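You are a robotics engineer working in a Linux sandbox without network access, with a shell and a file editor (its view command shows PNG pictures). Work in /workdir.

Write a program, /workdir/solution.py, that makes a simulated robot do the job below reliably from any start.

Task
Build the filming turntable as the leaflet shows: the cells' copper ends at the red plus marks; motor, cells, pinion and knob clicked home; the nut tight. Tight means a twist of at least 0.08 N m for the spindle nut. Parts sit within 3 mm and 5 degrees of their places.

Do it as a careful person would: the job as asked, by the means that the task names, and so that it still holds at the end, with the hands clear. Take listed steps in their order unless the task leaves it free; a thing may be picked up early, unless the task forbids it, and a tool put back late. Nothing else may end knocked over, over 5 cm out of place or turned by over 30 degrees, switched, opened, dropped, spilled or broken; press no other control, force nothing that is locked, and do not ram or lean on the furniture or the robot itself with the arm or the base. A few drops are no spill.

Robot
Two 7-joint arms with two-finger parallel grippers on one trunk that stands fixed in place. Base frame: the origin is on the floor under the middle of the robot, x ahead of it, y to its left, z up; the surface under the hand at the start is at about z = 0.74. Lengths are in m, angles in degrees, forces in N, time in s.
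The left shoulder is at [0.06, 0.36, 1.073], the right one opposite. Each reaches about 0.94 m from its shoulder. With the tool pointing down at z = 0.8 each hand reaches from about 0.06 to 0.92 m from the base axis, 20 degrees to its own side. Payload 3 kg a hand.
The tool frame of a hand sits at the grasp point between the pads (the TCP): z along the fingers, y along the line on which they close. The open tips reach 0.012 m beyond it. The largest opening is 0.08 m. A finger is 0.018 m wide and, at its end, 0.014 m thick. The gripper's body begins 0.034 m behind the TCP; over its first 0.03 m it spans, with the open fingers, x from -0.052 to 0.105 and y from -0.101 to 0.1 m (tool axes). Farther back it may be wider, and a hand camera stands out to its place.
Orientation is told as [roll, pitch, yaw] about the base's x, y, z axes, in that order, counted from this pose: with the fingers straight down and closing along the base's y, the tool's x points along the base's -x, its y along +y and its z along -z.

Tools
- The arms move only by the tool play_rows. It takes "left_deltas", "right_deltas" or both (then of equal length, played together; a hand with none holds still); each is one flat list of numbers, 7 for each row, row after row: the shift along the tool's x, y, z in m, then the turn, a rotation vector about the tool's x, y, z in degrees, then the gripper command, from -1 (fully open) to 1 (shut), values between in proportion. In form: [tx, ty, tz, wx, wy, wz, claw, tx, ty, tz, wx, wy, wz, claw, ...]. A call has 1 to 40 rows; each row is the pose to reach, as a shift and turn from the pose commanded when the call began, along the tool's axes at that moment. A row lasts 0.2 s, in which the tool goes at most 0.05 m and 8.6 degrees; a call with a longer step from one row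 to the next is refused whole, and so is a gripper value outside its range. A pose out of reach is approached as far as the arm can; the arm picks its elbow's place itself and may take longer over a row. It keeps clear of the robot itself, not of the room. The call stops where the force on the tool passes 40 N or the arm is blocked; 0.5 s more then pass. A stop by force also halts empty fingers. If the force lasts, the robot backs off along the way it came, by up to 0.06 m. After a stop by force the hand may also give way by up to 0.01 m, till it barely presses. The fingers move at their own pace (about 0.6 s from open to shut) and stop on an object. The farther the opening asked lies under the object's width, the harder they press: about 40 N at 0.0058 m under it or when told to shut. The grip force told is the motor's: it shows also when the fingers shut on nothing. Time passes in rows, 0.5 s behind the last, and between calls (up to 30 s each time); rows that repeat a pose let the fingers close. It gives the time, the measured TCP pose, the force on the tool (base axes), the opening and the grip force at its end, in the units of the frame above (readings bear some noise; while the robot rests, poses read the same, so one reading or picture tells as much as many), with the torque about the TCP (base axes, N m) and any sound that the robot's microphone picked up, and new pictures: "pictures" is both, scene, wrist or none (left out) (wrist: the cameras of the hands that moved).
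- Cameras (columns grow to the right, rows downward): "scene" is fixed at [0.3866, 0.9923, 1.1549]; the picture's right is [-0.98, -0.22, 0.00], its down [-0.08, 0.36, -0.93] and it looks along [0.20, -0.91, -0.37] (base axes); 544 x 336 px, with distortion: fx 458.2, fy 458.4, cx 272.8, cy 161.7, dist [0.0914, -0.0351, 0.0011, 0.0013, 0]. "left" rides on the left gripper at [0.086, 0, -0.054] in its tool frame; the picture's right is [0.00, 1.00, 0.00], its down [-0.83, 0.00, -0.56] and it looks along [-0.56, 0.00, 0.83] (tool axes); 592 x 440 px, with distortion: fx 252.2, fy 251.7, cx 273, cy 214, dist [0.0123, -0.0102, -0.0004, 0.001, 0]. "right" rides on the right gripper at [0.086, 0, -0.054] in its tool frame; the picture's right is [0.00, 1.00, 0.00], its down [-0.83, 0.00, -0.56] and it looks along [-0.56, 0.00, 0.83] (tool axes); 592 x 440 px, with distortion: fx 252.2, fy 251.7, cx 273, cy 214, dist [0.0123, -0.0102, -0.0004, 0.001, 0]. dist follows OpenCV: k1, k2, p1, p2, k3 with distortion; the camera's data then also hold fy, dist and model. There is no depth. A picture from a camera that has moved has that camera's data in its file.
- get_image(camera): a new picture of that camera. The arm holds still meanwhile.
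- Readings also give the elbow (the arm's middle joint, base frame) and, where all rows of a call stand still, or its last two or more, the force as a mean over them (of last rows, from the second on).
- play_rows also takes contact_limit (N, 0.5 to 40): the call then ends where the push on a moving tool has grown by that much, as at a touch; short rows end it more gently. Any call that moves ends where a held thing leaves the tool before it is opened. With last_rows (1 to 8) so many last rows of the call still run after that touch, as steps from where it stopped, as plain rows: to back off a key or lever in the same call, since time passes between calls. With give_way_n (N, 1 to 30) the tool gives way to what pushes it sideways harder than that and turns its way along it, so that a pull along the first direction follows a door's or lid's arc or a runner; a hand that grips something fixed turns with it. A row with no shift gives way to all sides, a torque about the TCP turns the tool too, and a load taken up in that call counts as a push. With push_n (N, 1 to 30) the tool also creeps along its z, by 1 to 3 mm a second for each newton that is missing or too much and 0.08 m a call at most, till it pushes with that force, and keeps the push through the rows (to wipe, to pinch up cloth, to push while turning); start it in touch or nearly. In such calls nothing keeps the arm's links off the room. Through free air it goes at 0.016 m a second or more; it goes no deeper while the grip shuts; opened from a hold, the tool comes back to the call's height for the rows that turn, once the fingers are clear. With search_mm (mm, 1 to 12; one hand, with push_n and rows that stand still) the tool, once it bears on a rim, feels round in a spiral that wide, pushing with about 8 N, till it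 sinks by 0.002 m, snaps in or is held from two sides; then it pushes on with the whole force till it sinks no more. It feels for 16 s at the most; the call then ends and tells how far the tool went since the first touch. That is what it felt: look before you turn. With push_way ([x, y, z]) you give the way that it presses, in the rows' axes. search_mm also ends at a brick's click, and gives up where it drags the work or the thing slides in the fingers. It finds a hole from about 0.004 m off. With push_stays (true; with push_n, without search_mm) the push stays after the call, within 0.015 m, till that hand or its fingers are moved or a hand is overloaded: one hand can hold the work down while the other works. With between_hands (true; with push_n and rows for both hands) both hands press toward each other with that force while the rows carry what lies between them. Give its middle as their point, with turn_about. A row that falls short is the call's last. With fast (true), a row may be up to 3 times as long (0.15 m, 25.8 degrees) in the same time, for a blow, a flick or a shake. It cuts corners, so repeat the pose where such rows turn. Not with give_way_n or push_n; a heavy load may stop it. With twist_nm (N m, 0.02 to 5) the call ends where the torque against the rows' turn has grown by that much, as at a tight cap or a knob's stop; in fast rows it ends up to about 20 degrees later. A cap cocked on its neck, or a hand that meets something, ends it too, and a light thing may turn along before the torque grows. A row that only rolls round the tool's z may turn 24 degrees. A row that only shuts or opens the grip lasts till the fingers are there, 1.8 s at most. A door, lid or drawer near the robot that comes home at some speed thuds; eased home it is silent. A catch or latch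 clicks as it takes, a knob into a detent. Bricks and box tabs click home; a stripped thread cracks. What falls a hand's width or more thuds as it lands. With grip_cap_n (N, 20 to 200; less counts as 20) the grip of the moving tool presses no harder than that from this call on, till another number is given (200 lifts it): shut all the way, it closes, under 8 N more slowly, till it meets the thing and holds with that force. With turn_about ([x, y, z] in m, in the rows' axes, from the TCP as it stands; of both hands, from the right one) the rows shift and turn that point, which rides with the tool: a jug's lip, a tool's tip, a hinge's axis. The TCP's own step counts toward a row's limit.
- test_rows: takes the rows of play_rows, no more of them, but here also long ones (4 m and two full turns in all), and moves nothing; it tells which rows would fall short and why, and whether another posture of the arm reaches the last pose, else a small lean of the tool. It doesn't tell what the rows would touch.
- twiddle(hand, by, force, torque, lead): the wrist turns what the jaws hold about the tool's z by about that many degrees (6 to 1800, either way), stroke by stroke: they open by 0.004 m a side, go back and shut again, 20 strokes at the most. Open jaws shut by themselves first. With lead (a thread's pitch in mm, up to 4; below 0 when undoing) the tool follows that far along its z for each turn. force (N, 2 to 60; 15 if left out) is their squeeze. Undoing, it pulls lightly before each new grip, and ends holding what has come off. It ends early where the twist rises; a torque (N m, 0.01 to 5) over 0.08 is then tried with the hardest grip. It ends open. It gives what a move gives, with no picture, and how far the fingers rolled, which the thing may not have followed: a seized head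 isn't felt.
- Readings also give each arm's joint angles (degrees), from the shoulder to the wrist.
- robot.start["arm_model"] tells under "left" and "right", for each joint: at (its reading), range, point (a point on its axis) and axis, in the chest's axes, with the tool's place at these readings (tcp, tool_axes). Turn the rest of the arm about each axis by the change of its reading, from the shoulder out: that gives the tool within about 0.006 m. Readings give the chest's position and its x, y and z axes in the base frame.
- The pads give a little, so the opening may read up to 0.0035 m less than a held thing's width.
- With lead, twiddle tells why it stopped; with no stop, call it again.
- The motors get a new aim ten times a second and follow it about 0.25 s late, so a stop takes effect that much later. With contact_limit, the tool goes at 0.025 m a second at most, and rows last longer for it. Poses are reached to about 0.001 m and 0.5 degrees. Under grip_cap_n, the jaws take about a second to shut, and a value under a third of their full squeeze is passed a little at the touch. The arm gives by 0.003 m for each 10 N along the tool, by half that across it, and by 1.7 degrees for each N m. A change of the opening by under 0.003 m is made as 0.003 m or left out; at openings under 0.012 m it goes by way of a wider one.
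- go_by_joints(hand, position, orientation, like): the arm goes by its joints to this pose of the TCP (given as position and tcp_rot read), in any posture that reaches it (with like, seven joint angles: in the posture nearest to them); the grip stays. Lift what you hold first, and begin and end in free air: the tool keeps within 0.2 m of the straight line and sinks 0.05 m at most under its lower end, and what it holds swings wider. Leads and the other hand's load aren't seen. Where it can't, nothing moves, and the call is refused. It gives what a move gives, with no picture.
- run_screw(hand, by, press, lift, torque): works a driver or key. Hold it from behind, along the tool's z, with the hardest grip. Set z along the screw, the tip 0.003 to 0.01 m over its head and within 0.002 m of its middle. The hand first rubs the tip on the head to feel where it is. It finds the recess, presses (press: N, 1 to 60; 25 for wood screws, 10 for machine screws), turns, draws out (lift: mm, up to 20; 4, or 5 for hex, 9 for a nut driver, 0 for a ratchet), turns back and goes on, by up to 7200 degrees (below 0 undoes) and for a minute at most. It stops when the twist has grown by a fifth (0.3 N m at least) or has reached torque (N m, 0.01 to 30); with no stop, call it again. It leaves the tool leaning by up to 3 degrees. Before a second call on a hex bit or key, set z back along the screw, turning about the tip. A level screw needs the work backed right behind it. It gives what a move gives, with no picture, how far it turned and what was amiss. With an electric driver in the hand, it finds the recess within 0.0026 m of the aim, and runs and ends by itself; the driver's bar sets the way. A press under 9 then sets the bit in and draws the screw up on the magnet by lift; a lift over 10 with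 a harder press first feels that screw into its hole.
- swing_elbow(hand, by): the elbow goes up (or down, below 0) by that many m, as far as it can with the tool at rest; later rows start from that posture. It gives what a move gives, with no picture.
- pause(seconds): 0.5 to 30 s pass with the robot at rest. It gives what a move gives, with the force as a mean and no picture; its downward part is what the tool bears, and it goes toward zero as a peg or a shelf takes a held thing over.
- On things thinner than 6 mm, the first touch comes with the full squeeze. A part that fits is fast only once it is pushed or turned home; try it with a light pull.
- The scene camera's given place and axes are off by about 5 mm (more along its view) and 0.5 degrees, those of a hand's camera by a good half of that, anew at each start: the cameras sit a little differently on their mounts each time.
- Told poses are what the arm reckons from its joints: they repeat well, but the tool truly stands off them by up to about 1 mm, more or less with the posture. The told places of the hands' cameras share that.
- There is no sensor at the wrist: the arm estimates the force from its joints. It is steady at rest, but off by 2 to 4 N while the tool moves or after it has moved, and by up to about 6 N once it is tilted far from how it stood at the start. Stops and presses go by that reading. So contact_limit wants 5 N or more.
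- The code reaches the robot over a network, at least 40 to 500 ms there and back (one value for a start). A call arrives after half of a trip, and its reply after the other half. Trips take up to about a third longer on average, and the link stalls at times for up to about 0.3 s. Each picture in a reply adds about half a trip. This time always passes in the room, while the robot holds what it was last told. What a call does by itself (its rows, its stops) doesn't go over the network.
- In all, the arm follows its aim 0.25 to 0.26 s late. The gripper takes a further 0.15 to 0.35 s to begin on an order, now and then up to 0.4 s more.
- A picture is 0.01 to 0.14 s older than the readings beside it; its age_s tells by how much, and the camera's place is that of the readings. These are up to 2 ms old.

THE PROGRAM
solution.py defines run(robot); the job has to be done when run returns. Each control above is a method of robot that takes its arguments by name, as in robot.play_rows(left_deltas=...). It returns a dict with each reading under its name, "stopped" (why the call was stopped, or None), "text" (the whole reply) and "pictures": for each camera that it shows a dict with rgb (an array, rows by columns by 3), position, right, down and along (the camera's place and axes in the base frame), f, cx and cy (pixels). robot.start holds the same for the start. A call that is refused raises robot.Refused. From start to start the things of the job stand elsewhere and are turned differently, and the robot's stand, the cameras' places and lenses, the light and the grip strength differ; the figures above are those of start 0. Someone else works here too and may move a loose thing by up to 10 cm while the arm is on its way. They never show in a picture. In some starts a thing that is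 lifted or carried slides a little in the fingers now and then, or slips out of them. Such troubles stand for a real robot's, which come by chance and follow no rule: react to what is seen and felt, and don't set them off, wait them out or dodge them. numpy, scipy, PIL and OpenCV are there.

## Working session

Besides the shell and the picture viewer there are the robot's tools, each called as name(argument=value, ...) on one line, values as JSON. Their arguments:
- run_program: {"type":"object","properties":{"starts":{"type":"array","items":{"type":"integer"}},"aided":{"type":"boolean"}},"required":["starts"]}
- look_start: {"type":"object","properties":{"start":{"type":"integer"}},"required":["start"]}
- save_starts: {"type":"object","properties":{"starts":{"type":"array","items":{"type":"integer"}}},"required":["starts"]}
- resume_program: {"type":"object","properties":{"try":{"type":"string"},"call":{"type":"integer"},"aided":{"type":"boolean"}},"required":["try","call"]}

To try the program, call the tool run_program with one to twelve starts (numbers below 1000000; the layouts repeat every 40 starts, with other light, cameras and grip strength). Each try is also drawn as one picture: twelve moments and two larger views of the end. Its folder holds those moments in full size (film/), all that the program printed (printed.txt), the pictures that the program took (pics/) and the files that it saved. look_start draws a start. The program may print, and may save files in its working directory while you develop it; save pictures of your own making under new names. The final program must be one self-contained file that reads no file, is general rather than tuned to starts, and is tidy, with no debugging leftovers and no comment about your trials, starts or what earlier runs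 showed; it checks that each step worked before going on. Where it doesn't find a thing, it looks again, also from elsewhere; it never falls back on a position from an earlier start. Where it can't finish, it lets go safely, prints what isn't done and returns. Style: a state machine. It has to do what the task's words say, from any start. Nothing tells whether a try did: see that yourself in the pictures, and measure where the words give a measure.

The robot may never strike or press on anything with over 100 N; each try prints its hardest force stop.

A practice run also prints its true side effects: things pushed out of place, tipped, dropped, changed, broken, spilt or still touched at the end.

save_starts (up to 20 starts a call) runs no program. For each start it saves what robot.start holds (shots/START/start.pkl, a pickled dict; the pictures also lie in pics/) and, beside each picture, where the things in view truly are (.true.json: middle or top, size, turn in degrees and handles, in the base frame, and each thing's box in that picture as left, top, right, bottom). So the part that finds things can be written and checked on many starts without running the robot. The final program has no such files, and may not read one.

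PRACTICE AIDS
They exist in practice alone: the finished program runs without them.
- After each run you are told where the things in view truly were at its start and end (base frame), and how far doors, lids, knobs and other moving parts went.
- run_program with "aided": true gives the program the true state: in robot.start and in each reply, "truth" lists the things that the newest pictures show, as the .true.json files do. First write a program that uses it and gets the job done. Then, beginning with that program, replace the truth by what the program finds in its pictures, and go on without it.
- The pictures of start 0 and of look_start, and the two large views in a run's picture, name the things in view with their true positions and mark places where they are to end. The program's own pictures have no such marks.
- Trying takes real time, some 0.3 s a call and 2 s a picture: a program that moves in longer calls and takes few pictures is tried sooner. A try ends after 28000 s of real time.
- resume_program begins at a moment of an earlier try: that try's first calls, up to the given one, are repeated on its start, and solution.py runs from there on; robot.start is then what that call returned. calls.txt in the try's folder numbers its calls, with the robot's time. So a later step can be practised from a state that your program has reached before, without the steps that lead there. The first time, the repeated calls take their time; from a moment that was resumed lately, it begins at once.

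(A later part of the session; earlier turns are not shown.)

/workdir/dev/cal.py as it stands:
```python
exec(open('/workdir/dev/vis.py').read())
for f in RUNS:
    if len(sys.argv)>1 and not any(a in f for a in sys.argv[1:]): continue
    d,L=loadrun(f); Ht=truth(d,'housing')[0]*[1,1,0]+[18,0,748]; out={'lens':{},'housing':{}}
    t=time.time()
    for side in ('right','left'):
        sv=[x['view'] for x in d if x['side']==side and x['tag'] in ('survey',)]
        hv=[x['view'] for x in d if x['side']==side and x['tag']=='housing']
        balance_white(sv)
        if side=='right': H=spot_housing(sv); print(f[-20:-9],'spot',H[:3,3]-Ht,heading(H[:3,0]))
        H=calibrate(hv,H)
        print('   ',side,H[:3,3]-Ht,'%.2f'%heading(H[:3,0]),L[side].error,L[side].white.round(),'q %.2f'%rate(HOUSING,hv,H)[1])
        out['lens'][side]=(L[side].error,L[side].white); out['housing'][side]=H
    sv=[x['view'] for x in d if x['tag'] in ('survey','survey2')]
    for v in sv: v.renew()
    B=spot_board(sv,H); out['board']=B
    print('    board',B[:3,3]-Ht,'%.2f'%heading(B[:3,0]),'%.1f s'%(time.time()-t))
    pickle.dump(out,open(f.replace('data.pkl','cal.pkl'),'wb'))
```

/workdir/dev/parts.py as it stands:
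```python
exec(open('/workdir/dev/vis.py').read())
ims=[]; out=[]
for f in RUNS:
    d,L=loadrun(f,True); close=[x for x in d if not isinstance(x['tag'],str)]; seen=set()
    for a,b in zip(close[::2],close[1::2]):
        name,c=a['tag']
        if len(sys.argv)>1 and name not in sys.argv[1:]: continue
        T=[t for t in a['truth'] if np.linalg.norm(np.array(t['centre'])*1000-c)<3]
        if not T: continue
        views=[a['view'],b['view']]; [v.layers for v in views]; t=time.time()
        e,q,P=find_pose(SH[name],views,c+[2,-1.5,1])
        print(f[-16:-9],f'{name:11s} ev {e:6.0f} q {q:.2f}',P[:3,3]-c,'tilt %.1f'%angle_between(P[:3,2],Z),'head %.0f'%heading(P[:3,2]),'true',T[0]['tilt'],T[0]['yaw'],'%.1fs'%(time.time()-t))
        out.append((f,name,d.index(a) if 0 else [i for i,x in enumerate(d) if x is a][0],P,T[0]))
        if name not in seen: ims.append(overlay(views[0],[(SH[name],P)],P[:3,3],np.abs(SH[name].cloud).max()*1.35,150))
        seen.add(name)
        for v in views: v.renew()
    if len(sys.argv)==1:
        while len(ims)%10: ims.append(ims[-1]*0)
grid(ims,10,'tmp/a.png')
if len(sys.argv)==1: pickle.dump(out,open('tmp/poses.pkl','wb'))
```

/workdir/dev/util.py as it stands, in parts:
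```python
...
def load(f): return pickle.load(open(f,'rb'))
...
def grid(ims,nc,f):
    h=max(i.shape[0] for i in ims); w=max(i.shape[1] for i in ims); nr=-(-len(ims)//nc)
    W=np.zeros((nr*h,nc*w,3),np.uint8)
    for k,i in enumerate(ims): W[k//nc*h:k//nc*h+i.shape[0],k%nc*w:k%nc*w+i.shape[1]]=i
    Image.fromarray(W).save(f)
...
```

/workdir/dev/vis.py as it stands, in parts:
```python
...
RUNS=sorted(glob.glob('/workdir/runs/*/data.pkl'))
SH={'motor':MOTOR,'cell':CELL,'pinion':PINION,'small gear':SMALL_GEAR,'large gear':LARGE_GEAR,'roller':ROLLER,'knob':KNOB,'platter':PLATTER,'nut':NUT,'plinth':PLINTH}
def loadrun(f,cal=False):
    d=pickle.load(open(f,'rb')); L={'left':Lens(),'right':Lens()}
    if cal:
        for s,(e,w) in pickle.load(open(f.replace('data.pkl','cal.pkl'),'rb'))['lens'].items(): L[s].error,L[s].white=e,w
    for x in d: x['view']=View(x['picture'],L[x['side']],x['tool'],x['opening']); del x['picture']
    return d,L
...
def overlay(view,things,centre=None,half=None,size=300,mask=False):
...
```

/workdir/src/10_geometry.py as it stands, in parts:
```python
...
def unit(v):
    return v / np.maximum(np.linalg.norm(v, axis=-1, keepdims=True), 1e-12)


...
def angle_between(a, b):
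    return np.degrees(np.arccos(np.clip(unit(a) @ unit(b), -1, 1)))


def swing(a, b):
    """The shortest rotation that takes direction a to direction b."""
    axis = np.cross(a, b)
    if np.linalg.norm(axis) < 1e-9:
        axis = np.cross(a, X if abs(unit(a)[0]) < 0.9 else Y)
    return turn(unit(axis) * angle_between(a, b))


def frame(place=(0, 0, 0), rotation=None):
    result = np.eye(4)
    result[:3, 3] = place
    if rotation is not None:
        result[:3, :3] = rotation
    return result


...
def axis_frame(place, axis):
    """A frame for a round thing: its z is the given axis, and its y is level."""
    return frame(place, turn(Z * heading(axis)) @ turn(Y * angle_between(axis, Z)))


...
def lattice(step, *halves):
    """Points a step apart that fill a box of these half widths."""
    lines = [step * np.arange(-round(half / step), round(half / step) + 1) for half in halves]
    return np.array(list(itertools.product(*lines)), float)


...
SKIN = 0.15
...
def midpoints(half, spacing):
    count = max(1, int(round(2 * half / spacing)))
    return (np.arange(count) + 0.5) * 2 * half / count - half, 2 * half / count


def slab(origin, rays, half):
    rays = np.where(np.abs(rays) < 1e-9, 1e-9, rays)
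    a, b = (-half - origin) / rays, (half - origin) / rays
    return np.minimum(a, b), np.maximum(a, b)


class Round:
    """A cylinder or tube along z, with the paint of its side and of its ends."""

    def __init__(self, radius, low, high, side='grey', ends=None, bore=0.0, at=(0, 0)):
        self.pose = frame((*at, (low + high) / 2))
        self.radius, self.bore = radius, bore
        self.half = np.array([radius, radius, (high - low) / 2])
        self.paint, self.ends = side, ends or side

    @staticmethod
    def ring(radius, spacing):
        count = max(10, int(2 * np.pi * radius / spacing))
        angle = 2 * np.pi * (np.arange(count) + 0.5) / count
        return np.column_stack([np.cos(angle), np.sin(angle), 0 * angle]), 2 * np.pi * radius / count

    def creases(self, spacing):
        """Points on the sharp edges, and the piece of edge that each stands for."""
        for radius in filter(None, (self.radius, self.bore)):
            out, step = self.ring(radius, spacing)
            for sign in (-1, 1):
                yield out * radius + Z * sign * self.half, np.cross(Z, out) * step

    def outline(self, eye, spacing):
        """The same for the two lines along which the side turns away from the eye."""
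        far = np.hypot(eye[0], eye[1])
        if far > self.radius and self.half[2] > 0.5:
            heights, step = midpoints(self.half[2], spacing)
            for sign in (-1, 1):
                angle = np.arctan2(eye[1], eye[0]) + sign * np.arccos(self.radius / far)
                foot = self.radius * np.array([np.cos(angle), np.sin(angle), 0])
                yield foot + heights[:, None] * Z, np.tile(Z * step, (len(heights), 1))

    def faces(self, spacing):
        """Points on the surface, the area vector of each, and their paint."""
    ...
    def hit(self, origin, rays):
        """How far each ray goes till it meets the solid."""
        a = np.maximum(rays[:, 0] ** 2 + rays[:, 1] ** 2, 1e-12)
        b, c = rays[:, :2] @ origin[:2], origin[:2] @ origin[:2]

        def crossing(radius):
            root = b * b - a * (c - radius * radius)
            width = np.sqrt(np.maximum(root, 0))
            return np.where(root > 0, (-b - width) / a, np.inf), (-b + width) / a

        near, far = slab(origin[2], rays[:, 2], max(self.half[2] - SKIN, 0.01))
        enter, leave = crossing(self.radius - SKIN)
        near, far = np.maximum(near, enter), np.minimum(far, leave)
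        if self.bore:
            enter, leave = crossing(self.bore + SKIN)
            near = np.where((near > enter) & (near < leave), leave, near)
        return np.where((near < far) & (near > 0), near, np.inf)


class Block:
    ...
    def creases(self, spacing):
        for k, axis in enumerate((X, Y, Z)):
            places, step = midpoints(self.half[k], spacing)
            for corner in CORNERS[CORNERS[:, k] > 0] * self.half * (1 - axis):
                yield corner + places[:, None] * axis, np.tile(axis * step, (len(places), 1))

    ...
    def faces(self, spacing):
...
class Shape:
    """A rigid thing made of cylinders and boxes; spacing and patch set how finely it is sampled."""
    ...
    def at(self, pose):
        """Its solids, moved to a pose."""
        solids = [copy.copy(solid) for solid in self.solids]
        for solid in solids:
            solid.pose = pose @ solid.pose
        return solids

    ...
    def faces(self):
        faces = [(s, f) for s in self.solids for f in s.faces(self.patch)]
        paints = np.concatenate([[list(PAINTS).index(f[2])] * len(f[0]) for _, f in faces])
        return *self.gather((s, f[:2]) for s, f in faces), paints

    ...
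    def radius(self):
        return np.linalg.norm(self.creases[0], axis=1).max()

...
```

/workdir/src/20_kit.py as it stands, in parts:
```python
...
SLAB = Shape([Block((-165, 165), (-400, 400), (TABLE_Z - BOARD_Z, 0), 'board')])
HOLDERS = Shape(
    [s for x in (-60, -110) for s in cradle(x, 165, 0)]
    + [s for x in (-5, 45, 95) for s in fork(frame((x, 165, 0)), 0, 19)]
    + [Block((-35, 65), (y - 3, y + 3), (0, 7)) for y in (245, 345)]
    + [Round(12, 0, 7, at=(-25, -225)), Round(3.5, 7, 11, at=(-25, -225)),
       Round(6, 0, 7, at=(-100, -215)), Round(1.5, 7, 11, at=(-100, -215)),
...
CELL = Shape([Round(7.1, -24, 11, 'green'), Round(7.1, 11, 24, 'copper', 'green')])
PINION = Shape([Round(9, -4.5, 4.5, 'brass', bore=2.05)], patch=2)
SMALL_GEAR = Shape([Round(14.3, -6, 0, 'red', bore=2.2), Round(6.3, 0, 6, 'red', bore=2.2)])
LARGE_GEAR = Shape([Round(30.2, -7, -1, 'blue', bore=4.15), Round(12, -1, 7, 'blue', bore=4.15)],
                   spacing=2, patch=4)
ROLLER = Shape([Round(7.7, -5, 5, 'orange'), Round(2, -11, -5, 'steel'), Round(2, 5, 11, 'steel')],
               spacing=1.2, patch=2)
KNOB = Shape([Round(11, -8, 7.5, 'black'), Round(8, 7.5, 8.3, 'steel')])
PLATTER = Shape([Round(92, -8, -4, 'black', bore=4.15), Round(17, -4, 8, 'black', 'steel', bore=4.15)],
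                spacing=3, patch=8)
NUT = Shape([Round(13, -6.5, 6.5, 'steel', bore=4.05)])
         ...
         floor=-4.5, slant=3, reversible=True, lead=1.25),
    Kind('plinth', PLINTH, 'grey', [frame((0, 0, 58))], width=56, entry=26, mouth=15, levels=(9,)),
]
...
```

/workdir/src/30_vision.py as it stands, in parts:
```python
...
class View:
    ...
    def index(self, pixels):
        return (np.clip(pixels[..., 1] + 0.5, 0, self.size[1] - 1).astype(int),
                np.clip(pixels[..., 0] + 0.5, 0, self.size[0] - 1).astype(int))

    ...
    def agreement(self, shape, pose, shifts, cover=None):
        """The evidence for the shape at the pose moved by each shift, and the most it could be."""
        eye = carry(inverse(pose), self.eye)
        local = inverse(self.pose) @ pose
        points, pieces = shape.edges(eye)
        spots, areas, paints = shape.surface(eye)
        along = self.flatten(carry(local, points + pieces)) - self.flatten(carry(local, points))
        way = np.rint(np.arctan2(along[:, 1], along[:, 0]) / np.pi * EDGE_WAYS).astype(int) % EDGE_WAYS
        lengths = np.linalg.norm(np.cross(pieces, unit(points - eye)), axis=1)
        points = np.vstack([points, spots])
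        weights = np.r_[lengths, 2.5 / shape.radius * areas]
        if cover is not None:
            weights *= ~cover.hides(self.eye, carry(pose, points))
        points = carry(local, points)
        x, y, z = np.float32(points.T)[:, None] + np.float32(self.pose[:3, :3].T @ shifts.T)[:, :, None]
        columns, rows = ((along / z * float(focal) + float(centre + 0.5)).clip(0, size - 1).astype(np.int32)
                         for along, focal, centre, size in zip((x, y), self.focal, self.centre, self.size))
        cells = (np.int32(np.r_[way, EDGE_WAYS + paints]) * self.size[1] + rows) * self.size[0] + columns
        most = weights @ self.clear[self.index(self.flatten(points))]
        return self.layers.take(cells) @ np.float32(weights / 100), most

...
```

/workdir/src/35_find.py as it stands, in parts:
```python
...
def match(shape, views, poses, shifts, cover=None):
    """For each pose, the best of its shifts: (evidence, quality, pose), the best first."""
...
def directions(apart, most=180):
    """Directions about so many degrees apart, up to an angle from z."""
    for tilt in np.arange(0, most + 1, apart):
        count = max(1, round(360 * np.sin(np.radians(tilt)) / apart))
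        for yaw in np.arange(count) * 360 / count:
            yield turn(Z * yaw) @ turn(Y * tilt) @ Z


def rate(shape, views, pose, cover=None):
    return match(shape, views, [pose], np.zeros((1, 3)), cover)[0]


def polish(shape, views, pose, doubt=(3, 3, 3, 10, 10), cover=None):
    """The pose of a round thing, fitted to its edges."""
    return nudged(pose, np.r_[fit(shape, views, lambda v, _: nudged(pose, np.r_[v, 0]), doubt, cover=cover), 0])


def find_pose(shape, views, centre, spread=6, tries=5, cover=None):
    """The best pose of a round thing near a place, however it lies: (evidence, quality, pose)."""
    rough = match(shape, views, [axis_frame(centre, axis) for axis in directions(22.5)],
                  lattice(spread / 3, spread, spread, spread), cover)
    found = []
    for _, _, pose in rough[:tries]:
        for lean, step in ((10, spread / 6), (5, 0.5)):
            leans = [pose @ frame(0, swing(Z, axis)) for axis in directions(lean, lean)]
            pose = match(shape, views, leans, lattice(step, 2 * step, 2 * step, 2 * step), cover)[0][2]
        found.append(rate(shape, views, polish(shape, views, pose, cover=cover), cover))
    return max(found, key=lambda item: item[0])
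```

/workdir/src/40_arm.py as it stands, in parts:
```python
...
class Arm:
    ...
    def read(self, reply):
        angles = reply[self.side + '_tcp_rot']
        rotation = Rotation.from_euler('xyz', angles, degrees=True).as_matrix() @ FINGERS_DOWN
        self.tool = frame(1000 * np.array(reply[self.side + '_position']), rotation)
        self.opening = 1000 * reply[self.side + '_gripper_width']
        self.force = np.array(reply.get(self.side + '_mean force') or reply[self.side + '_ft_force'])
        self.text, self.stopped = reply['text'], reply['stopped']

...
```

View /workdir/tmp/a.png

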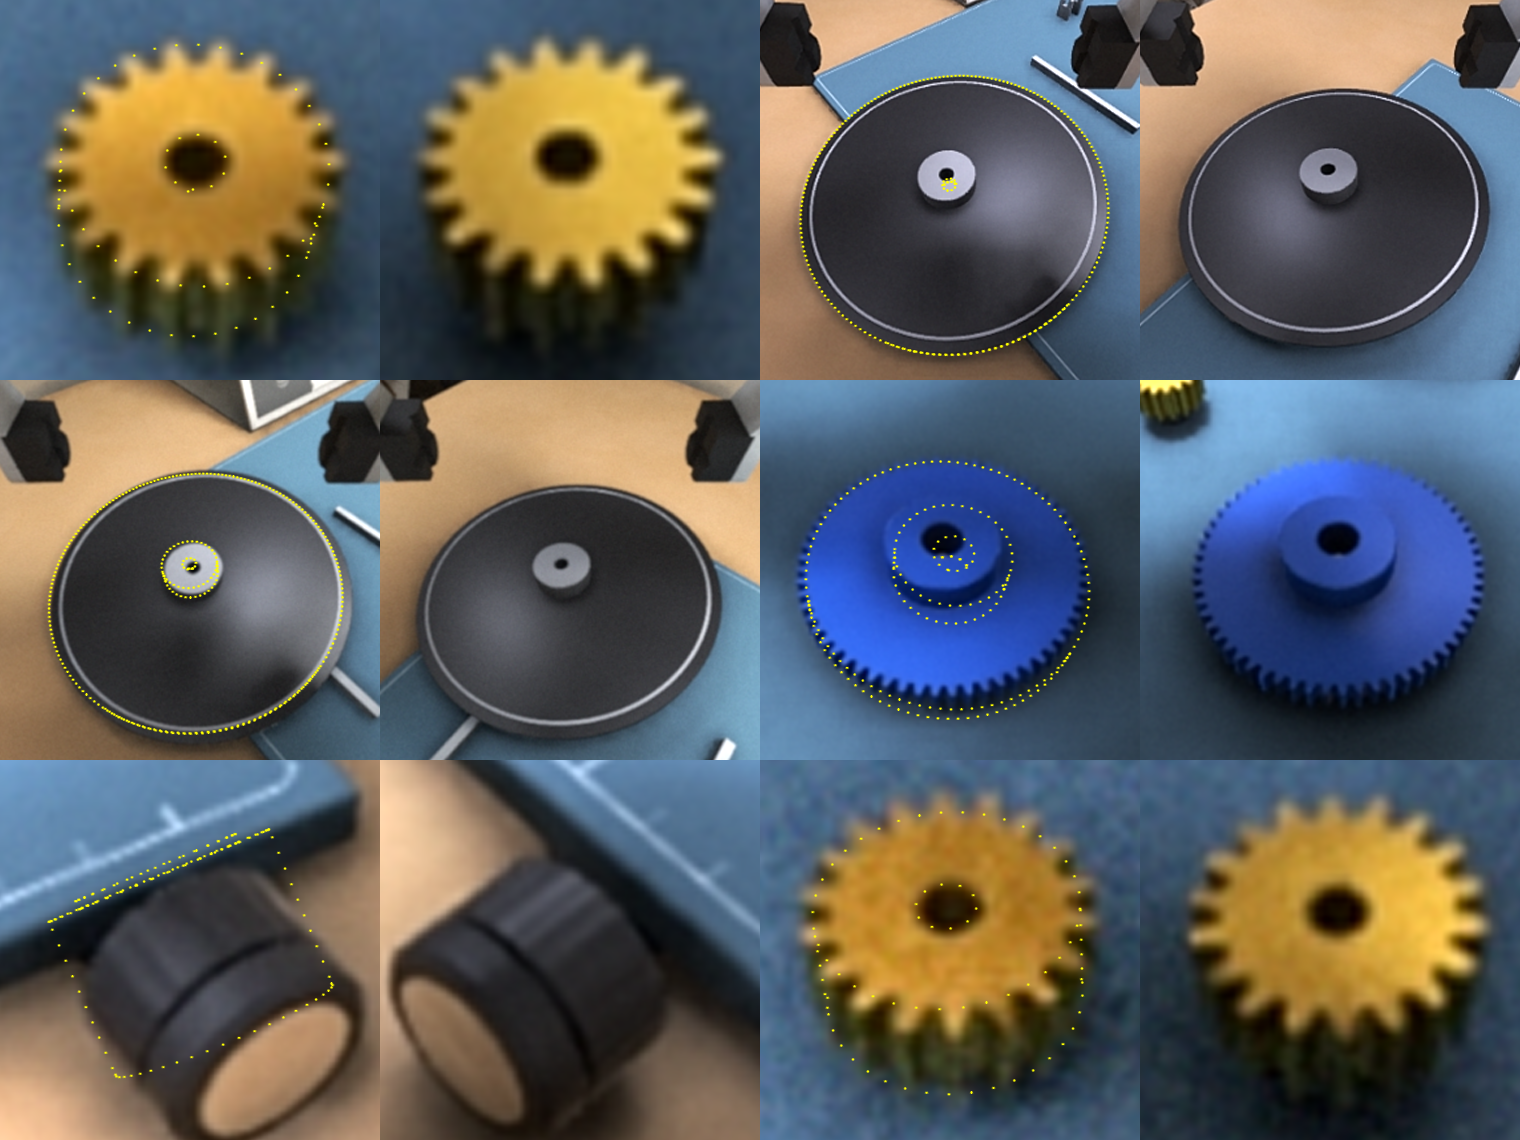

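```bash
cd /workdir && python3 - <<'E'
p='src/10_geometry.py'; s=open(p).read()
s=s.replace('''    """A cylinder or tube along z, with the paint of its side and of its ends."""

    def __init__(self, radius, low, high, side='grey', ends=None, bore=0.0, at=(0, 0)):
        self.pose = frame((*at, (low + high) / 2))
        self.radius, self.bore = radius, bore
''','''    """A cylinder or tube along z, with the paint of its side and of its ends."""

    def __init__(self, radius, low, high, side='grey', ends=None, bore=0.0, at=(0, 0), toothed=False):
        self.pose = frame((*at, (low + high) / 2))
        self.radius, self.bore, self.sharpness = radius, bore, 0.3 if toothed else 1.0
''')
s=s.replace('''        for radius in filter(None, (self.radius, self.bore)):
            out, step = self.ring(radius, spacing)
            for sign in (-1, 1):
                yield out * radius + Z * sign * self.half, np.cross(Z, out) * step
''','''        for radius, weight in ((self.radius, self.sharpness), (self.bore, 1.0)):
            out, step = self.ring(radius, spacing)
            for sign in (-1, 1) if radius else ():
                yield out * radius + Z * sign * self.half, np.cross(Z, out) * step * weight
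''')
s=s.replace("faces = [(s, f) for s in self.solids for f in s.faces(self.patch)]","faces = [(s, f) for s in self.solids for f in s.faces(self.patch) if f[2] != 'mirror']")
open(p,'w').write(s)
p='src/20_kit.py'; s=open(p).read()
s=s.replace("Round(9, -4.5, 4.5, 'brass', bore=2.05)","Round(9, -4.5, 4.5, 'brass', bore=2.05, toothed=True)")
s=s.replace("Round(14.3, -6, 0, 'red', bore=2.2)","Round(14.3, -6, 0, 'red', bore=2.2, toothed=True)")
s=s.replace("""LARGE_GEAR = Shape([Round(30.2, -7, -1, 'blue', bore=4.15), Round(12, -1, 7, 'blue', bore=4.15)],
                   spacing=2, patch=4)""","""LARGE_GEAR = Shape([Round(30.2, -7, -1, 'blue', bore=4.15, toothed=True), Round(12, -1, 7, 'blue', bore=4.15)],
                   spacing=2, patch=4)""")
s=s.replace("KNOB = Shape([Round(11, -8, 7.5, 'black'), Round(8, 7.5, 8.3, 'steel')])","KNOB = Shape([Round(11, -8, 7.5, 'black'), Round(8, 7.5, 8.3, 'mirror')])")
s=s.replace("""PLATTER = Shape([Round(92, -8, -4, 'black', bore=4.15), Round(17, -4, 8, 'black', 'steel', bore=4.15)],
                spacing=3, patch=8)""","""PLATTER = Shape([Round(92, -8, -4, 'black', bore=4.15), Round(87.4, -4, -3.9, 'mirror', bore=85.6),
                 Round(17, -4, 8, 'black', 'steel', bore=4.15)], spacing=4, patch=10)""")
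s=s.replace("""entry=26, mouth=15, levels=(9,)),""","""entry=26, mouth=15, levels=(9,),
         reversible=True),""")
open(p,'w').write(s)
p='src/30_vision.py'; s=open(p).read()
s=s.replace("2.5 / shape.radius * areas","max(2.5 / shape.radius, 0.06) * areas")
open(p,'w').write(s)
p='src/35_find.py'; s=open(p).read()
a=s.index('def find_pose')
s=s[:a]+'''def find_pose(kind, views, centre, spread=6, cover=None):
    """The best pose of a part near a place, however it lies: (evidence, quality, pose)."""
    shape = kind.shape
    apart = min(22.5, 250 / shape.radius)
    most = 5 * apart if apart < 10 else 90 if kind.reversible else 180
    rough = match(shape, views, [axis_frame(centre, axis) for axis in directions(apart, most)],
                  lattice(spread / 3, spread, spread, spread), cover)
    found = []
    for _, _, pose in rough[:5]:
        for lean, step in ((apart / 2, spread / 6), (apart / 4, 0.5)):
            leans = [pose @ frame(0, swing(Z, axis)) for axis in directions(lean, lean)]
            pose = match(shape, views, leans, lattice(step, 2 * step, 2 * step, 2 * step), cover)[0][2]
        found.append(rate(shape, views, polish(shape, views, pose, cover=cover), cover))
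    evidence, quality, pose = max(found, key=lambda item: item[0])
    centre, axis = pose[:3, 3], pose[:3, 2]
    if kind.reversible and axis[2] < 0:
        axis = -axis

    # Parts mostly rest level, so a slant has to show clearly.
    level = axis_frame(centre, axis * (1, 1, 0) if kind.lies else Z)
    level = match(shape, views, [level], lattice(0.5, 1.5, 1.5, 1.5), cover)[0][2]
    level = rate(shape, views, polish(shape, views, level, (3, 3, 3, 10 if kind.lies else 0.01, 0.01), cover), cover)
    if level[0] > 0.88 * evidence and angle_between(level[2][:3, 2], axis) < 16:
        return level
    return evidence, quality, axis_frame(centre, axis)


'''
s=s.replace("np.arange(0, most + 1, apart)","np.arange(0, most + 0.01, apart)")
open(p,'w').write(s)
E
sed -i "s/^SH=.*/KIND={k.name:k for k in LEAFLET_ORDER}; SH={n:k.shape for n,k in KIND.items()}/" dev/vis.py
sed -i "s/find_pose(SH\[name\],/find_pose(KIND[name],/" dev/parts.py
python3 dev/cal.py; python3 dev/parts.py | sort -k2,3
```

```text
/011_start0 spot [-3. -1. -2.] 0.0
    right [-0.55  0.46  0.1 ] 0.05 [ 0.21  3.49 -0.05  0.    0.38  0.  ] [234. 246. 254.] q 0.45
    left [ 0.63 -0.85  0.  ] -0.29 [ 1.39  2.26 -1.53  0.04 -0.2   0.23] [242. 240. 239.] q 0.45
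    board [30.44 -0.85  0.  ] -0.12 7.8 s
/011_start7 spot [-1.  3.  0.] 0.0
    right [-0.4   0.56 -0.12] 0.09 [-1.66  0.73  1.17  0.15  0.07 -0.17] [175. 177. 180.] q 0.46
    left [ 0.64 -0.66 -0.08] -0.23 [-1.4   3.44 -2.38  0.23 -0.34 -0.14] [204. 203. 205.] q 0.45
    board [29.85 -0.66  0.  ] -0.13 7.0 s
018_start12 spot [-1.5  3.   0. ] 0.0
    right [0.57 0.36 0.09] 0.08 [-1.85  1.35  1.62 -0.11 -0.1  -0.22] [218. 220. 221.] q 0.43
    left [-0.22 -1.07  0.41] -0.30 [ 0.35  1.64  2.22  0.02 -0.06  0.23] [268. 277. 283.] q 0.40
    board [29.63 -1.08  0.  ] -0.01 6.9 s
018_start14 spot [-1.  1. -4.] 0.0
    right [ 0.29 -0.02  0.06] 0.09 [-1.89  0.62 -1.38 -0.02  0.17  0.02] [203. 202. 187.] q 0.45
    left [-1.15 -0.04 -0.12] -0.31 [ 0.41  4.13 -0.95  0.28 -0.16  0.19] [222. 225. 214.] q 0.46
    board [29.75 -0.23  0.  ] 0.08 7.4 s
018_start31 spot [5. 1. 0.] 0.0
    right [-0.16  0.84  0.18] 0.04 [-0.94 -4.6  -0.64  0.18  0.19  0.01] [203. 208. 210.] q 0.44
    left [-1.08 -0.68 -0.03] -0.01 [ 0.96  0.18  0.84 -0.24 -0.07  0.14] [217. 217. 219.] q 0.45
    board [28.76 -1.11  0.  ] 0.07 7.3 s
018_start39 spot [-1.  1. -2.] 0.0
    right [-0.04  0.16  0.04] -0.01 [-1.41  1.26 -0.12 -0.02  0.    0.01] [193. 202. 208.] q 0.44
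    left [-0.82  0.68 -0.08] -0.27 [ 0.67  1.24  3.43  0.08 -0.17 -0.1 ] [223. 239. 251.] q 0.46
    board [29.26 -0.25  0.  ] -0.04 6.9 s
_start0 cell        ev     12 q 0.03 [7.81 1.01 3.78] tilt 52.9 head 16 true 11 -176.0 0.5s
_start0 cell        ev    145 q 0.33 [ 2.82 -5.16 -3.82] tilt 64.0 head -103 true 4 -90.0 0.4s
_start7 cell        ev     12 q 0.03 [ 7.15 -1.34  8.17] tilt 53.9 head -173 true 27 -179.0 0.4s
_start7 cell        ev    109 q 0.24 [ 4.78 -4.41 -3.81] tilt 62.7 head -84 true 9 -67.0 0.4s
start12 cell        ev     55 q 0.14 [-2.35  5.18 -0.63] tilt 52.1 head 122 true 9 103.0 0.3s
start12 cell        ev    124 q 0.28 [ 1.74 -6.32 -4.29] tilt 61.8 head -101 true 4 -90.0 0.4s
start14 cell        ev    114 q 0.27 [-4.56 -3.34 -5.04] tilt 56.7 head -149 true 6 -141.0 0.3s
start14 cell        ev    131 q 0.29 [ 0.18 -3.95 -3.91] tilt 64.6 head -99 true 4 -90.0 0.3s
start31 cell        ev    121 q 0.28 [ 0.97 -6.83 -4.73] tilt 58.3 head -103 true 4 -90.0 0.4s
start31 cell        ev    150 q 0.35 [ 0.68 -5.99 -4.31] tilt 63.1 head -106 true 9 -92.0 0.4s
start39 cell        ev    119 q 0.25 [ 0.58 -5.18 -4.41] tilt 55.9 head -101 true 4 -90.0 0.4s
start39 cell        ev    124 q 0.26 [ 0.93 -5.08 -4.48] tilt 57.1 head -102 true 4 -90.0 0.4s
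_start0 knob        ev    232 q 0.49 [-0.11  0.22  0.72] tilt 0.0 head 106 true 0 -97.0 0.4s
_start7 knob        ev    217 q 0.47 [ 0.33 -0.13 -0.17] tilt 25.9 head 178 true 25 85.0 0.4s
start12 knob        ev    177 q 0.40 [ 1.01  0.04 -0.27] tilt 91.1 head -174 true 90 96.0 0.4s
start14 knob        ev    262 q 0.55 [0.22 0.12 0.19] tilt 0.0 head 117 true 0 -111.0 0.4s
start31 knob        ev    193 q 0.47 [6.04 0.26 2.91] tilt 51.3 head 0 true 90 95.0 0.5s
start39 knob        ev    233 q 0.49 [ 0.08  0.18 -0.  ] tilt 0.0 head 93 true 0 -29.0 0.4s
_start0 large gear  ev    456 q 0.53 [-0.34  0.63  0.01] tilt 0.0 head -11 true 0 156.0 0.5s
_start7 large gear  ev    508 q 0.59 [-0.53  0.5  -0.07] tilt 0.0 head -32 true 0 -145.0 0.6s
start12 large gear  ev    475 q 0.56 [ 0.57 -0.03 -0.45] tilt 0.0 head 22 true 0 66.0 0.5s
start14 large gear  ev    488 q 0.57 [ 0.4   0.1  -0.13] tilt 0.0 head 17 true 0 81.0 0.5s
start31 large gear  ev    432 q 0.51 [0.25 0.8  0.01] tilt 0.0 head 60 true 0 -90.0 0.6s
start39 large gear  ev    441 q 0.51 [ 0.04  0.14 -0.36] tilt 0.0 head 12 true 0 -90.0 0.6s
_start0 motor       ev    430 q 0.48 [-0.46  0.54  0.32] tilt 0.0 head -102 true 0 158.0 1.3s
_start7 motor       ev    433 q 0.51 [-0.22  0.91 -0.4 ] tilt 22.7 head -173 true 25 -65.0 1.4s
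start12 motor       ev    430 q 0.48 [ 0.64  0.55 -0.45] tilt 0.0 head -54 true 0 115.0 1.2s
start14 motor       ev    433 q 0.49 [ 0.81 -0.07  0.1 ] tilt 23.5 head 177 true 20 79.0 1.2s
start31 motor       ev    453 q 0.51 [ 0.08  0.76 -0.06] tilt 0.0 head -173 true 0 37.0 1.2s
start39 motor       ev    378 q 0.43 [-0.16  0.29  0.02] tilt 0.0 head -161 true 0 -43.0 1.5s
_start0 nut         ev    151 q 0.32 [-0.05  0.74  0.85] tilt 40.2 head -87 true 39 -20.0 0.3s
_start7 nut         ev    267 q 0.53 [-0.27  0.43 -0.02] tilt 0.0 head -122 true 0 -133.0 0.3s
start12 nut         ev    251 q 0.50 [ 0.44 -0.03  0.2 ] tilt 0.0 head -80 true 0 12.0 0.3s
start14 nut         ev    270 q 0.54 [ 0.27 -0.11  0.55] tilt 0.0 head 17 true 0 11.0 0.3s
start31 nut         ev    255 q 0.51 [0.03 0.72 0.44] tilt 0.0 head -10 true 0 157.0 0.3s
start39 nut         ev    120 q 0.27 [-0.39  0.47  0.79] tilt 45.9 head -89 true 45 153.0 0.3s
_start0 pinion      ev    108 q 0.46 [-0.01  1.14  0.62] tilt 0.0 head 53 true 0 -90.0 0.2s
_start7 pinion      ev    125 q 0.54 [-0.49  0.86  0.93] tilt 0.0 head 17 true 0 -90.0 0.2s
start12 pinion      ev    107 q 0.46 [-0.    0.32  0.97] tilt 0.0 head -24 true 0 -90.0 0.2s
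start14 pinion      ev    121 q 0.52 [0.12 0.25 0.91] tilt 0.0 head -20 true 0 -90.0 0.2s
start31 pinion      ev    108 q 0.46 [ 0.4   1.33 -0.05] tilt 0.0 head 140 true 0 -90.0 0.2s
start39 pinion      ev    112 q 0.48 [-0.14 -0.02  1.04] tilt 0.0 head 90 true 0 -90.0 0.2s
_start0 platter     ev   4676 q 0.56 [ 2.   -0.1  -1.18] tilt 0.0 head 35 true 0 -105.0 1.1s
_start7 platter     ev   4663 q 0.56 [ 1.42 -0.9  -1.  ] tilt 6.2 head 87 true 7 -166.0 1.1s
start12 platter     ev   4698 q 0.57 [ 0.82 -1.85 -1.22] tilt 6.1 head 89 true 7 -83.0 1.3s
start14 platter     ev   4772 q 0.57 [ 0.28 -0.82 -2.6 ] tilt 7.0 head 73 true 8 37.0 1.1s
start31 platter     ev   4719 q 0.57 [ 0.07 -1.03 -1.21] tilt 6.5 head 85 true 7 40.0 1.5s
start39 platter     ev   4591 q 0.55 [ 0.11 -0.47 -1.94] tilt 0.0 head 133 true 0 -90.0 1.2s
_start0 plinth      ev    730 q 0.79 [-0.49  0.41  0.03] tilt 0.0 head -32 true 0 -52.0 0.3s
_start7 plinth      ev    743 q 0.81 [-0.48  0.58 -0.23] tilt 0.0 head -0 true 0 22.0 0.3s
start12 plinth      ev    690 q 0.75 [ 0.62  0.08 -0.48] tilt 0.0 head 128 true 0 84.0 0.4s
start14 plinth      ev    740 q 0.80 [ 0.35  0.06 -0.25] tilt 0.0 head 36 true 0 -86.0 0.3s
start31 plinth      ev    722 q 0.79 [ 0.09  0.66 -0.12] tilt 0.0 head 25 true 0 72.0 0.4s
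start39 plinth      ev    712 q 0.77 [ 0.11  0.24 -0.38] tilt 0.0 head 45 true 0 16.0 0.3s
_start0 roller      ev    120 q 0.42 [ 1.09 -0.84 -0.69] tilt 90.0 head 39 true 0 -141.0 0.3s
_start0 roller      ev    125 q 0.41 [ 1.52 -0.44 -1.04] tilt 90.0 head -88 true 0 -89.0 0.3s
_start7 roller      ev    112 q 0.37 [ 0.92 -0.28 -1.25] tilt 90.0 head -89 true 0 -89.0 0.3s
start12 roller      ev    121 q 0.40 [ 0.44 -1.1  -0.69] tilt 90.0 head 71 true 0 -110.0 0.3s
start12 roller      ev    127 q 0.42 [-0.04 -0.93 -0.29] tilt 90.0 head -61 true 0 -62.0 0.3s
start14 roller      ev     95 q 0.31 [-0.57  0.4  -1.52] tilt 90.0 head -106 true 0 74.0 0.3s
start14 roller      ev    136 q 0.44 [-0.91  0.26 -1.38] tilt 90.0 head 26 true 0 25.0 0.3s
start31 roller      ev    117 q 0.38 [-1.74 -1.1  -0.21] tilt 90.0 head 10 true 0 11.0 0.3s
start31 roller      ev    125 q 0.41 [-0.3  -0.39 -0.96] tilt 90.0 head 108 true 0 106.0 0.3s
start39 roller      ev    102 q 0.33 [-0.65  0.72 -0.43] tilt 90.0 head 10 true 0 9.0 0.4s
start39 roller      ev    123 q 0.40 [-0.7   0.71 -0.46] tilt 90.0 head -66 true 0 -65.0 0.3s
_start0 small gear  ev    217 q 0.49 [-0.19  0.52  0.14] tilt 0.0 head 22 true 0 -61.0 0.6s
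_start7 small gear  ev    233 q 0.54 [-0.26  0.45  0.22] tilt 0.0 head -73 true 0 139.0 0.6s
start12 small gear  ev    211 q 0.48 [0.58 0.43 0.02] tilt 0.0 head 88 true 0 171.0 0.5s
start14 small gear  ev    229 q 0.50 [ 0.66 -0.06 -0.11] tilt 21.2 head -177 true 23 -5.0 0.5s
start31 small gear  ev    206 q 0.49 [-0.07  0.78  0.14] tilt 0.0 head 85 true 0 -31.0 0.6s
start39 small gear  ev    210 q 0.48 [0.04 0.01 0.14] tilt 0.0 head -61 true 0 41.0 0.6s
```

```bash
cd /workdir && python3 - <<'E'
p='src/35_find.py'; s=open(p).read()
s=s.replace('''    apart = min(22.5, 250 / shape.radius)
    most = 5 * apart if apart < 10 else 90 if kind.reversible else 180
''','''    if shape.radius > 30:
        apart, most = 250 / shape.radius, 1250 / shape.radius
    else:
        apart, most = 22.5, 90 if kind.reversible else 180
''')
open(p,'w').write(s)
E
cat > /tmp/v.py <<'E'
exec(open('/workdir/dev/vis.py').read())
out=pickle.load(open('tmp/poses.pkl','rb')); ims=[]
for f in RUNS:
    want=[o for o in out if o[0]==f and (o[1],f[-11:-9]) in (('roller','t7'),('roller','14'),('knob','31'),('knob','12'),('platter','39'))]
    if not want: continue
    d,L=loadrun(f,True)
    for _,name,i,P,T in want:
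        V=[d[i+k]['view'] for k in (0,1)]
        if name=='knob':
            P=polish(KNOB,V,axis_frame(np.array(T['centre'])*1000,-X)); print(rate(KNOB,V,P)[:2],P[:3,3]-np.array(T['centre'])*1000,P[:3,2])
        for k in (0,1): ims.append(overlay(V[k],[(SH[name],P)],P[:3,3]+(name=='platter')*70*Y*(1-2*k),SH[name].radius*1.3 if name!='platter' else 30,380))
grid(ims,4,'tmp/a.png')
E
python3 /tmp/v.py
```

```text
(np.float32(178.59164), np.float64(0.4066713135310565)) [ 0.76 -0.08 -0.07] [-1.   -0.08 -0.05]
(np.float32(182.96246), np.float64(0.4080802449876741)) [ 0.33 -0.22  0.17] [-1.   -0.08 -0.  ]
```

View /workdir/tmp/a.png

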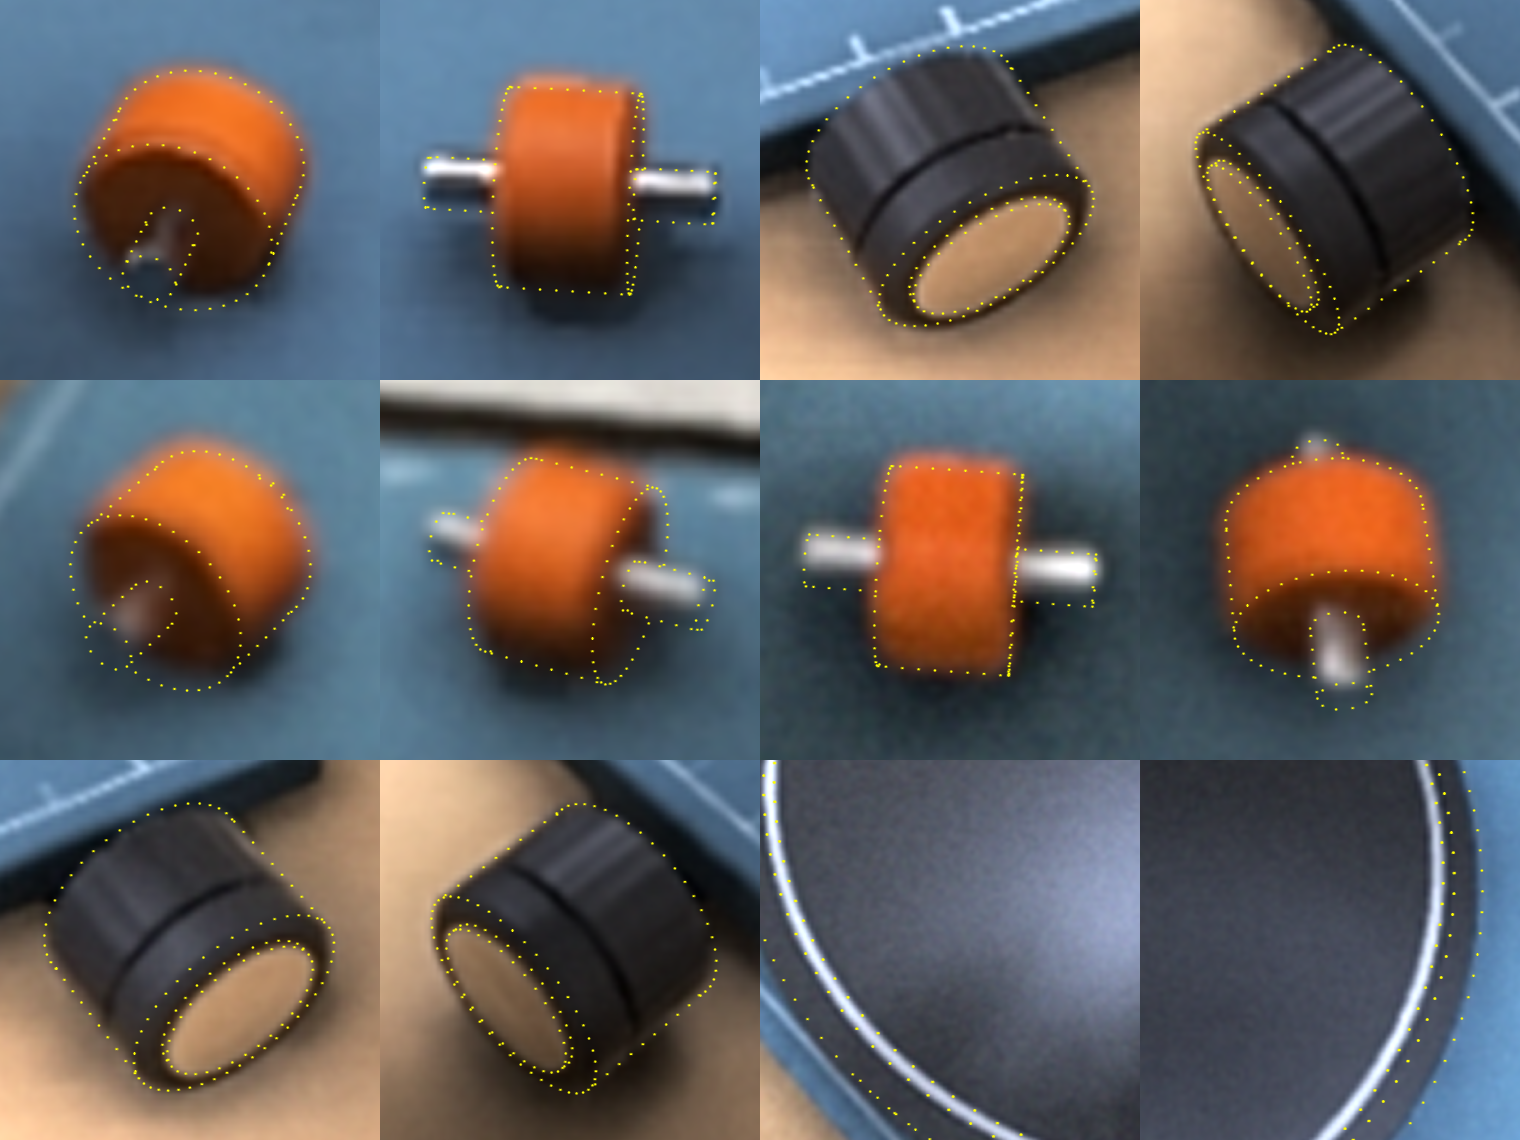

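```bash
cd /workdir && python3 - <<'E'
p='src/10_geometry.py'; s=open(p).read()
s=s.replace('''    def __init__(self, radius, low, high, side='grey', ends=None, bore=0.0, at=(0, 0), toothed=False):
        self.pose = frame((*at, (low + high) / 2))
        self.radius, self.bore, self.sharpness = radius, bore, 0.3 if toothed else 1.0
''','''    def __init__(self, radius, low, high, side='grey', ends=None, bore=0.0, at=(0, 0), bevel=0.0,
                 toothed=False):
        self.pose = frame((*at, (low + high) / 2))
        self.radius, self.bore, self.bevel, self.sharpness = radius, bore, bevel, 0.3 if toothed else 1.0
''')
s=s.replace('''        for radius, weight in ((self.radius, self.sharpness), (self.bore, 1.0)):
''','''        for radius, weight in ((0 if self.bevel else self.radius, self.sharpness), (self.bore, 1.0)):
''')
s=s.replace('''        """The same for the two lines along which the side turns away from the eye."""
        far = np.hypot(eye[0], eye[1])
        if far > self.radius and self.half[2] > 0.5:
            heights, step = midpoints(self.half[2], spacing)
''','''        """The same for the lines along which the side and the rounded rims turn away from the eye."""
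        for end in (-Z, Z) if self.bevel else ():
            out, step = self.ring(self.radius, spacing)
            core = out * (self.radius - self.bevel) + end * (self.half[2] - self.bevel)
            outward, endward = np.sum((eye - core) * out, axis=1)[:, None], ((eye - core) @ end)[:, None]
            normal = unit(np.abs(endward) * out * (outward * endward < 0) + np.abs(outward) * end)
            yield core + (self.bevel - SKIN / 2) * normal, np.cross(Z, out) * step
        far = np.hypot(eye[0], eye[1])
        if far > self.radius and self.half[2] > 0.5:
            heights, step = midpoints(self.half[2] - self.bevel, spacing)
''')
s=s.replace('''        near, far = slab(origin[2], rays[:, 2], max(self.half[2] - SKIN, 0.01))
        enter, leave = crossing(self.radius - SKIN)
''','''        skin = SKIN + 0.45 * self.bevel
        near, far = slab(origin[2], rays[:, 2], max(self.half[2] - skin, 0.01))
        enter, leave = crossing(self.radius - skin)
''')
s=s.replace("return np.linalg.norm(self.creases[0], axis=1).max()","return np.linalg.norm(self.cloud, axis=1).max()")
open(p,'w').write(s)
p='src/20_kit.py'; s=open(p).read()
s=s.replace("ROLLER = Shape([Round(7.7, -5, 5, 'orange'), Round(2, -11, -5, 'steel'), Round(2, 5, 11, 'steel')],","ROLLER = Shape([Round(8, -5, 5, 'orange', bevel=1.2), Round(2, -11, -5, 'steel'), Round(2, 5, 11, 'steel')],")
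s=s.replace("KNOB = Shape([Round(11, -8, 7.5, 'black'), Round(8, 7.5, 8.3, 'mirror')])","KNOB = Shape([Round(11, -8, 2.5, 'black'), Round(11, 2.5, 7.8, 'black', bevel=1), Round(8, 7.5, 8.3, 'mirror')])")
s=s.replace("Round(87.4, -4, -3.9, 'mirror', bore=85.6)","Round(85.6, -4, -3.9, 'mirror', bore=83.8)")
open(p,'w').write(s)
p='dev/parts.py'; s=open(p).read()
s=s.replace("c+[2,-1.5,1])","c+[2,-1.5,1],cover=Shape(SLAB.at(B)+HOLDERS.at(B)))").replace("seen=set()\n","seen=set(); B=pickle.load(open(f.replace('data.pkl','cal.pkl'),'rb'))['board']\n")
open(p,'w').write(s)
E
python3 dev/parts.py cell roller knob platter| sort -k2,3
```

```text
_start0 cell        ev    214 q 0.46 [ 0.95 -0.67 -1.01] tilt 100.5 head -177 true 11 -176.0 0.5s
_start0 cell        ev    226 q 0.49 [ 0.97 -0.46  0.17] tilt 90.0 head -89 true 4 -90.0 0.5s
_start7 cell        ev    223 q 0.48 [ 0.2  -0.18 -0.11] tilt 90.0 head -179 true 27 -179.0 0.5s
_start7 cell        ev    252 q 0.56 [ 0.49 -0.48  0.2 ] tilt 90.0 head -67 true 9 -67.0 0.4s
start12 cell        ev    241 q 0.52 [ 0.37 -1.38 -0.16] tilt 90.0 head -90 true 4 -90.0 0.5s
start12 cell        ev    273 q 0.61 [ 0.21 -0.96 -0.48] tilt 90.0 head 102 true 9 103.0 0.5s
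start14 cell        ev    234 q 0.53 [-1.11  0.35 -0.22] tilt 90.0 head -89 true 4 -90.0 0.6s
start14 cell        ev    251 q 0.56 [-0.28  0.66 -0.4 ] tilt 90.0 head -141 true 6 -141.0 0.5s
start31 cell        ev    244 q 0.52 [-0.76 -1.03 -0.4 ] tilt 90.0 head -89 true 4 -90.0 0.6s
start31 cell        ev    252 q 0.55 [-0.97 -1.05 -0.34] tilt 90.0 head -92 true 9 -92.0 0.5s
start39 cell        ev    237 q 0.52 [-0.5   0.9   0.03] tilt 90.0 head -90 true 4 -90.0 0.4s
start39 cell        ev    240 q 0.54 [-0.7   0.99  0.26] tilt 90.0 head -90 true 4 -90.0 0.4s
_start0 knob        ev    200 q 0.33 [-0.15  0.25  1.02] tilt 0.0 head 135 true 0 -97.0 0.5s
_start7 knob        ev    203 q 0.34 [ 0.31 -0.08 -0.05] tilt 26.1 head 179 true 25 85.0 0.5s
start12 knob        ev    206 q 0.38 [ 0.83  0.03 -0.2 ] tilt 92.9 head -175 true 90 96.0 0.5s
start14 knob        ev    225 q 0.37 [0.22 0.16 0.51] tilt 0.0 head 147 true 0 -111.0 0.5s
start31 knob        ev    201 q 0.37 [ 0.4  -0.24  0.24] tilt 93.5 head -176 true 90 95.0 0.5s
start39 knob        ev    202 q 0.34 [0.05 0.18 0.12] tilt 0.0 head 100 true 0 -29.0 0.6s
_start0 platter     ev   5168 q 0.62 [ 0.08 -0.77  0.59] tilt 0.0 head 178 true 0 -105.0 1.1s
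_start7 platter     ev   5096 q 0.62 [-0.4  -0.29  0.85] tilt 6.9 head 93 true 7 -166.0 1.2s
start12 platter     ev   4828 q 0.59 [-0.47 -1.75  0.89] tilt 6.3 head 91 true 7 -83.0 1.0s
start14 platter     ev   5190 q 0.63 [-1.65 -0.15 -0.82] tilt 7.6 head 90 true 8 37.0 1.3s
start31 platter     ev   5121 q 0.62 [-1.84 -0.74  0.67] tilt 6.8 head 92 true 7 40.0 1.5s
start39 platter     ev   5203 q 0.63 [-1.49  0.67  0.3 ] tilt 0.0 head -126 true 0 -90.0 1.4s
_start0 roller      ev    134 q 0.44 [ 1.15 -0.56 -0.54] tilt 90.0 head -89 true 0 -89.0 0.4s
_start0 roller      ev    144 q 0.44 [ 0.86 -0.53 -0.12] tilt 90.0 head 39 true 0 -141.0 0.4s
_start7 roller      ev    116 q 0.38 [ 0.65 -0.26 -0.79] tilt 90.0 head 90 true 0 -89.0 0.4s
start12 roller      ev    138 q 0.46 [-0.08 -1.08  0.18] tilt 90.0 head -62 true 0 -62.0 0.4s
start12 roller      ev    141 q 0.46 [ 0.15 -1.07 -0.01] tilt 90.0 head -109 true 0 -110.0 0.4s
start14 roller      ev    107 q 0.35 [-0.8   0.48 -0.71] tilt 90.0 head -105 true 0 74.0 0.4s
start14 roller      ev    154 q 0.49 [-0.93  0.3  -0.68] tilt 90.0 head 25 true 0 25.0 0.4s
start31 roller      ev    135 q 0.44 [-1.25 -0.95 -0.2 ] tilt 90.0 head 11 true 0 11.0 0.4s
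start31 roller      ev    145 q 0.47 [-0.73 -0.55 -0.35] tilt 90.0 head 107 true 0 106.0 0.4s
start39 roller      ev     96 q 0.31 [-0.57  0.76 -0.37] tilt 90.0 head 9 true 0 9.0 0.4s
start39 roller      ev    126 q 0.41 [-0.69  0.67 -0.42] tilt 90.0 head -65 true 0 -65.0 0.4s
```

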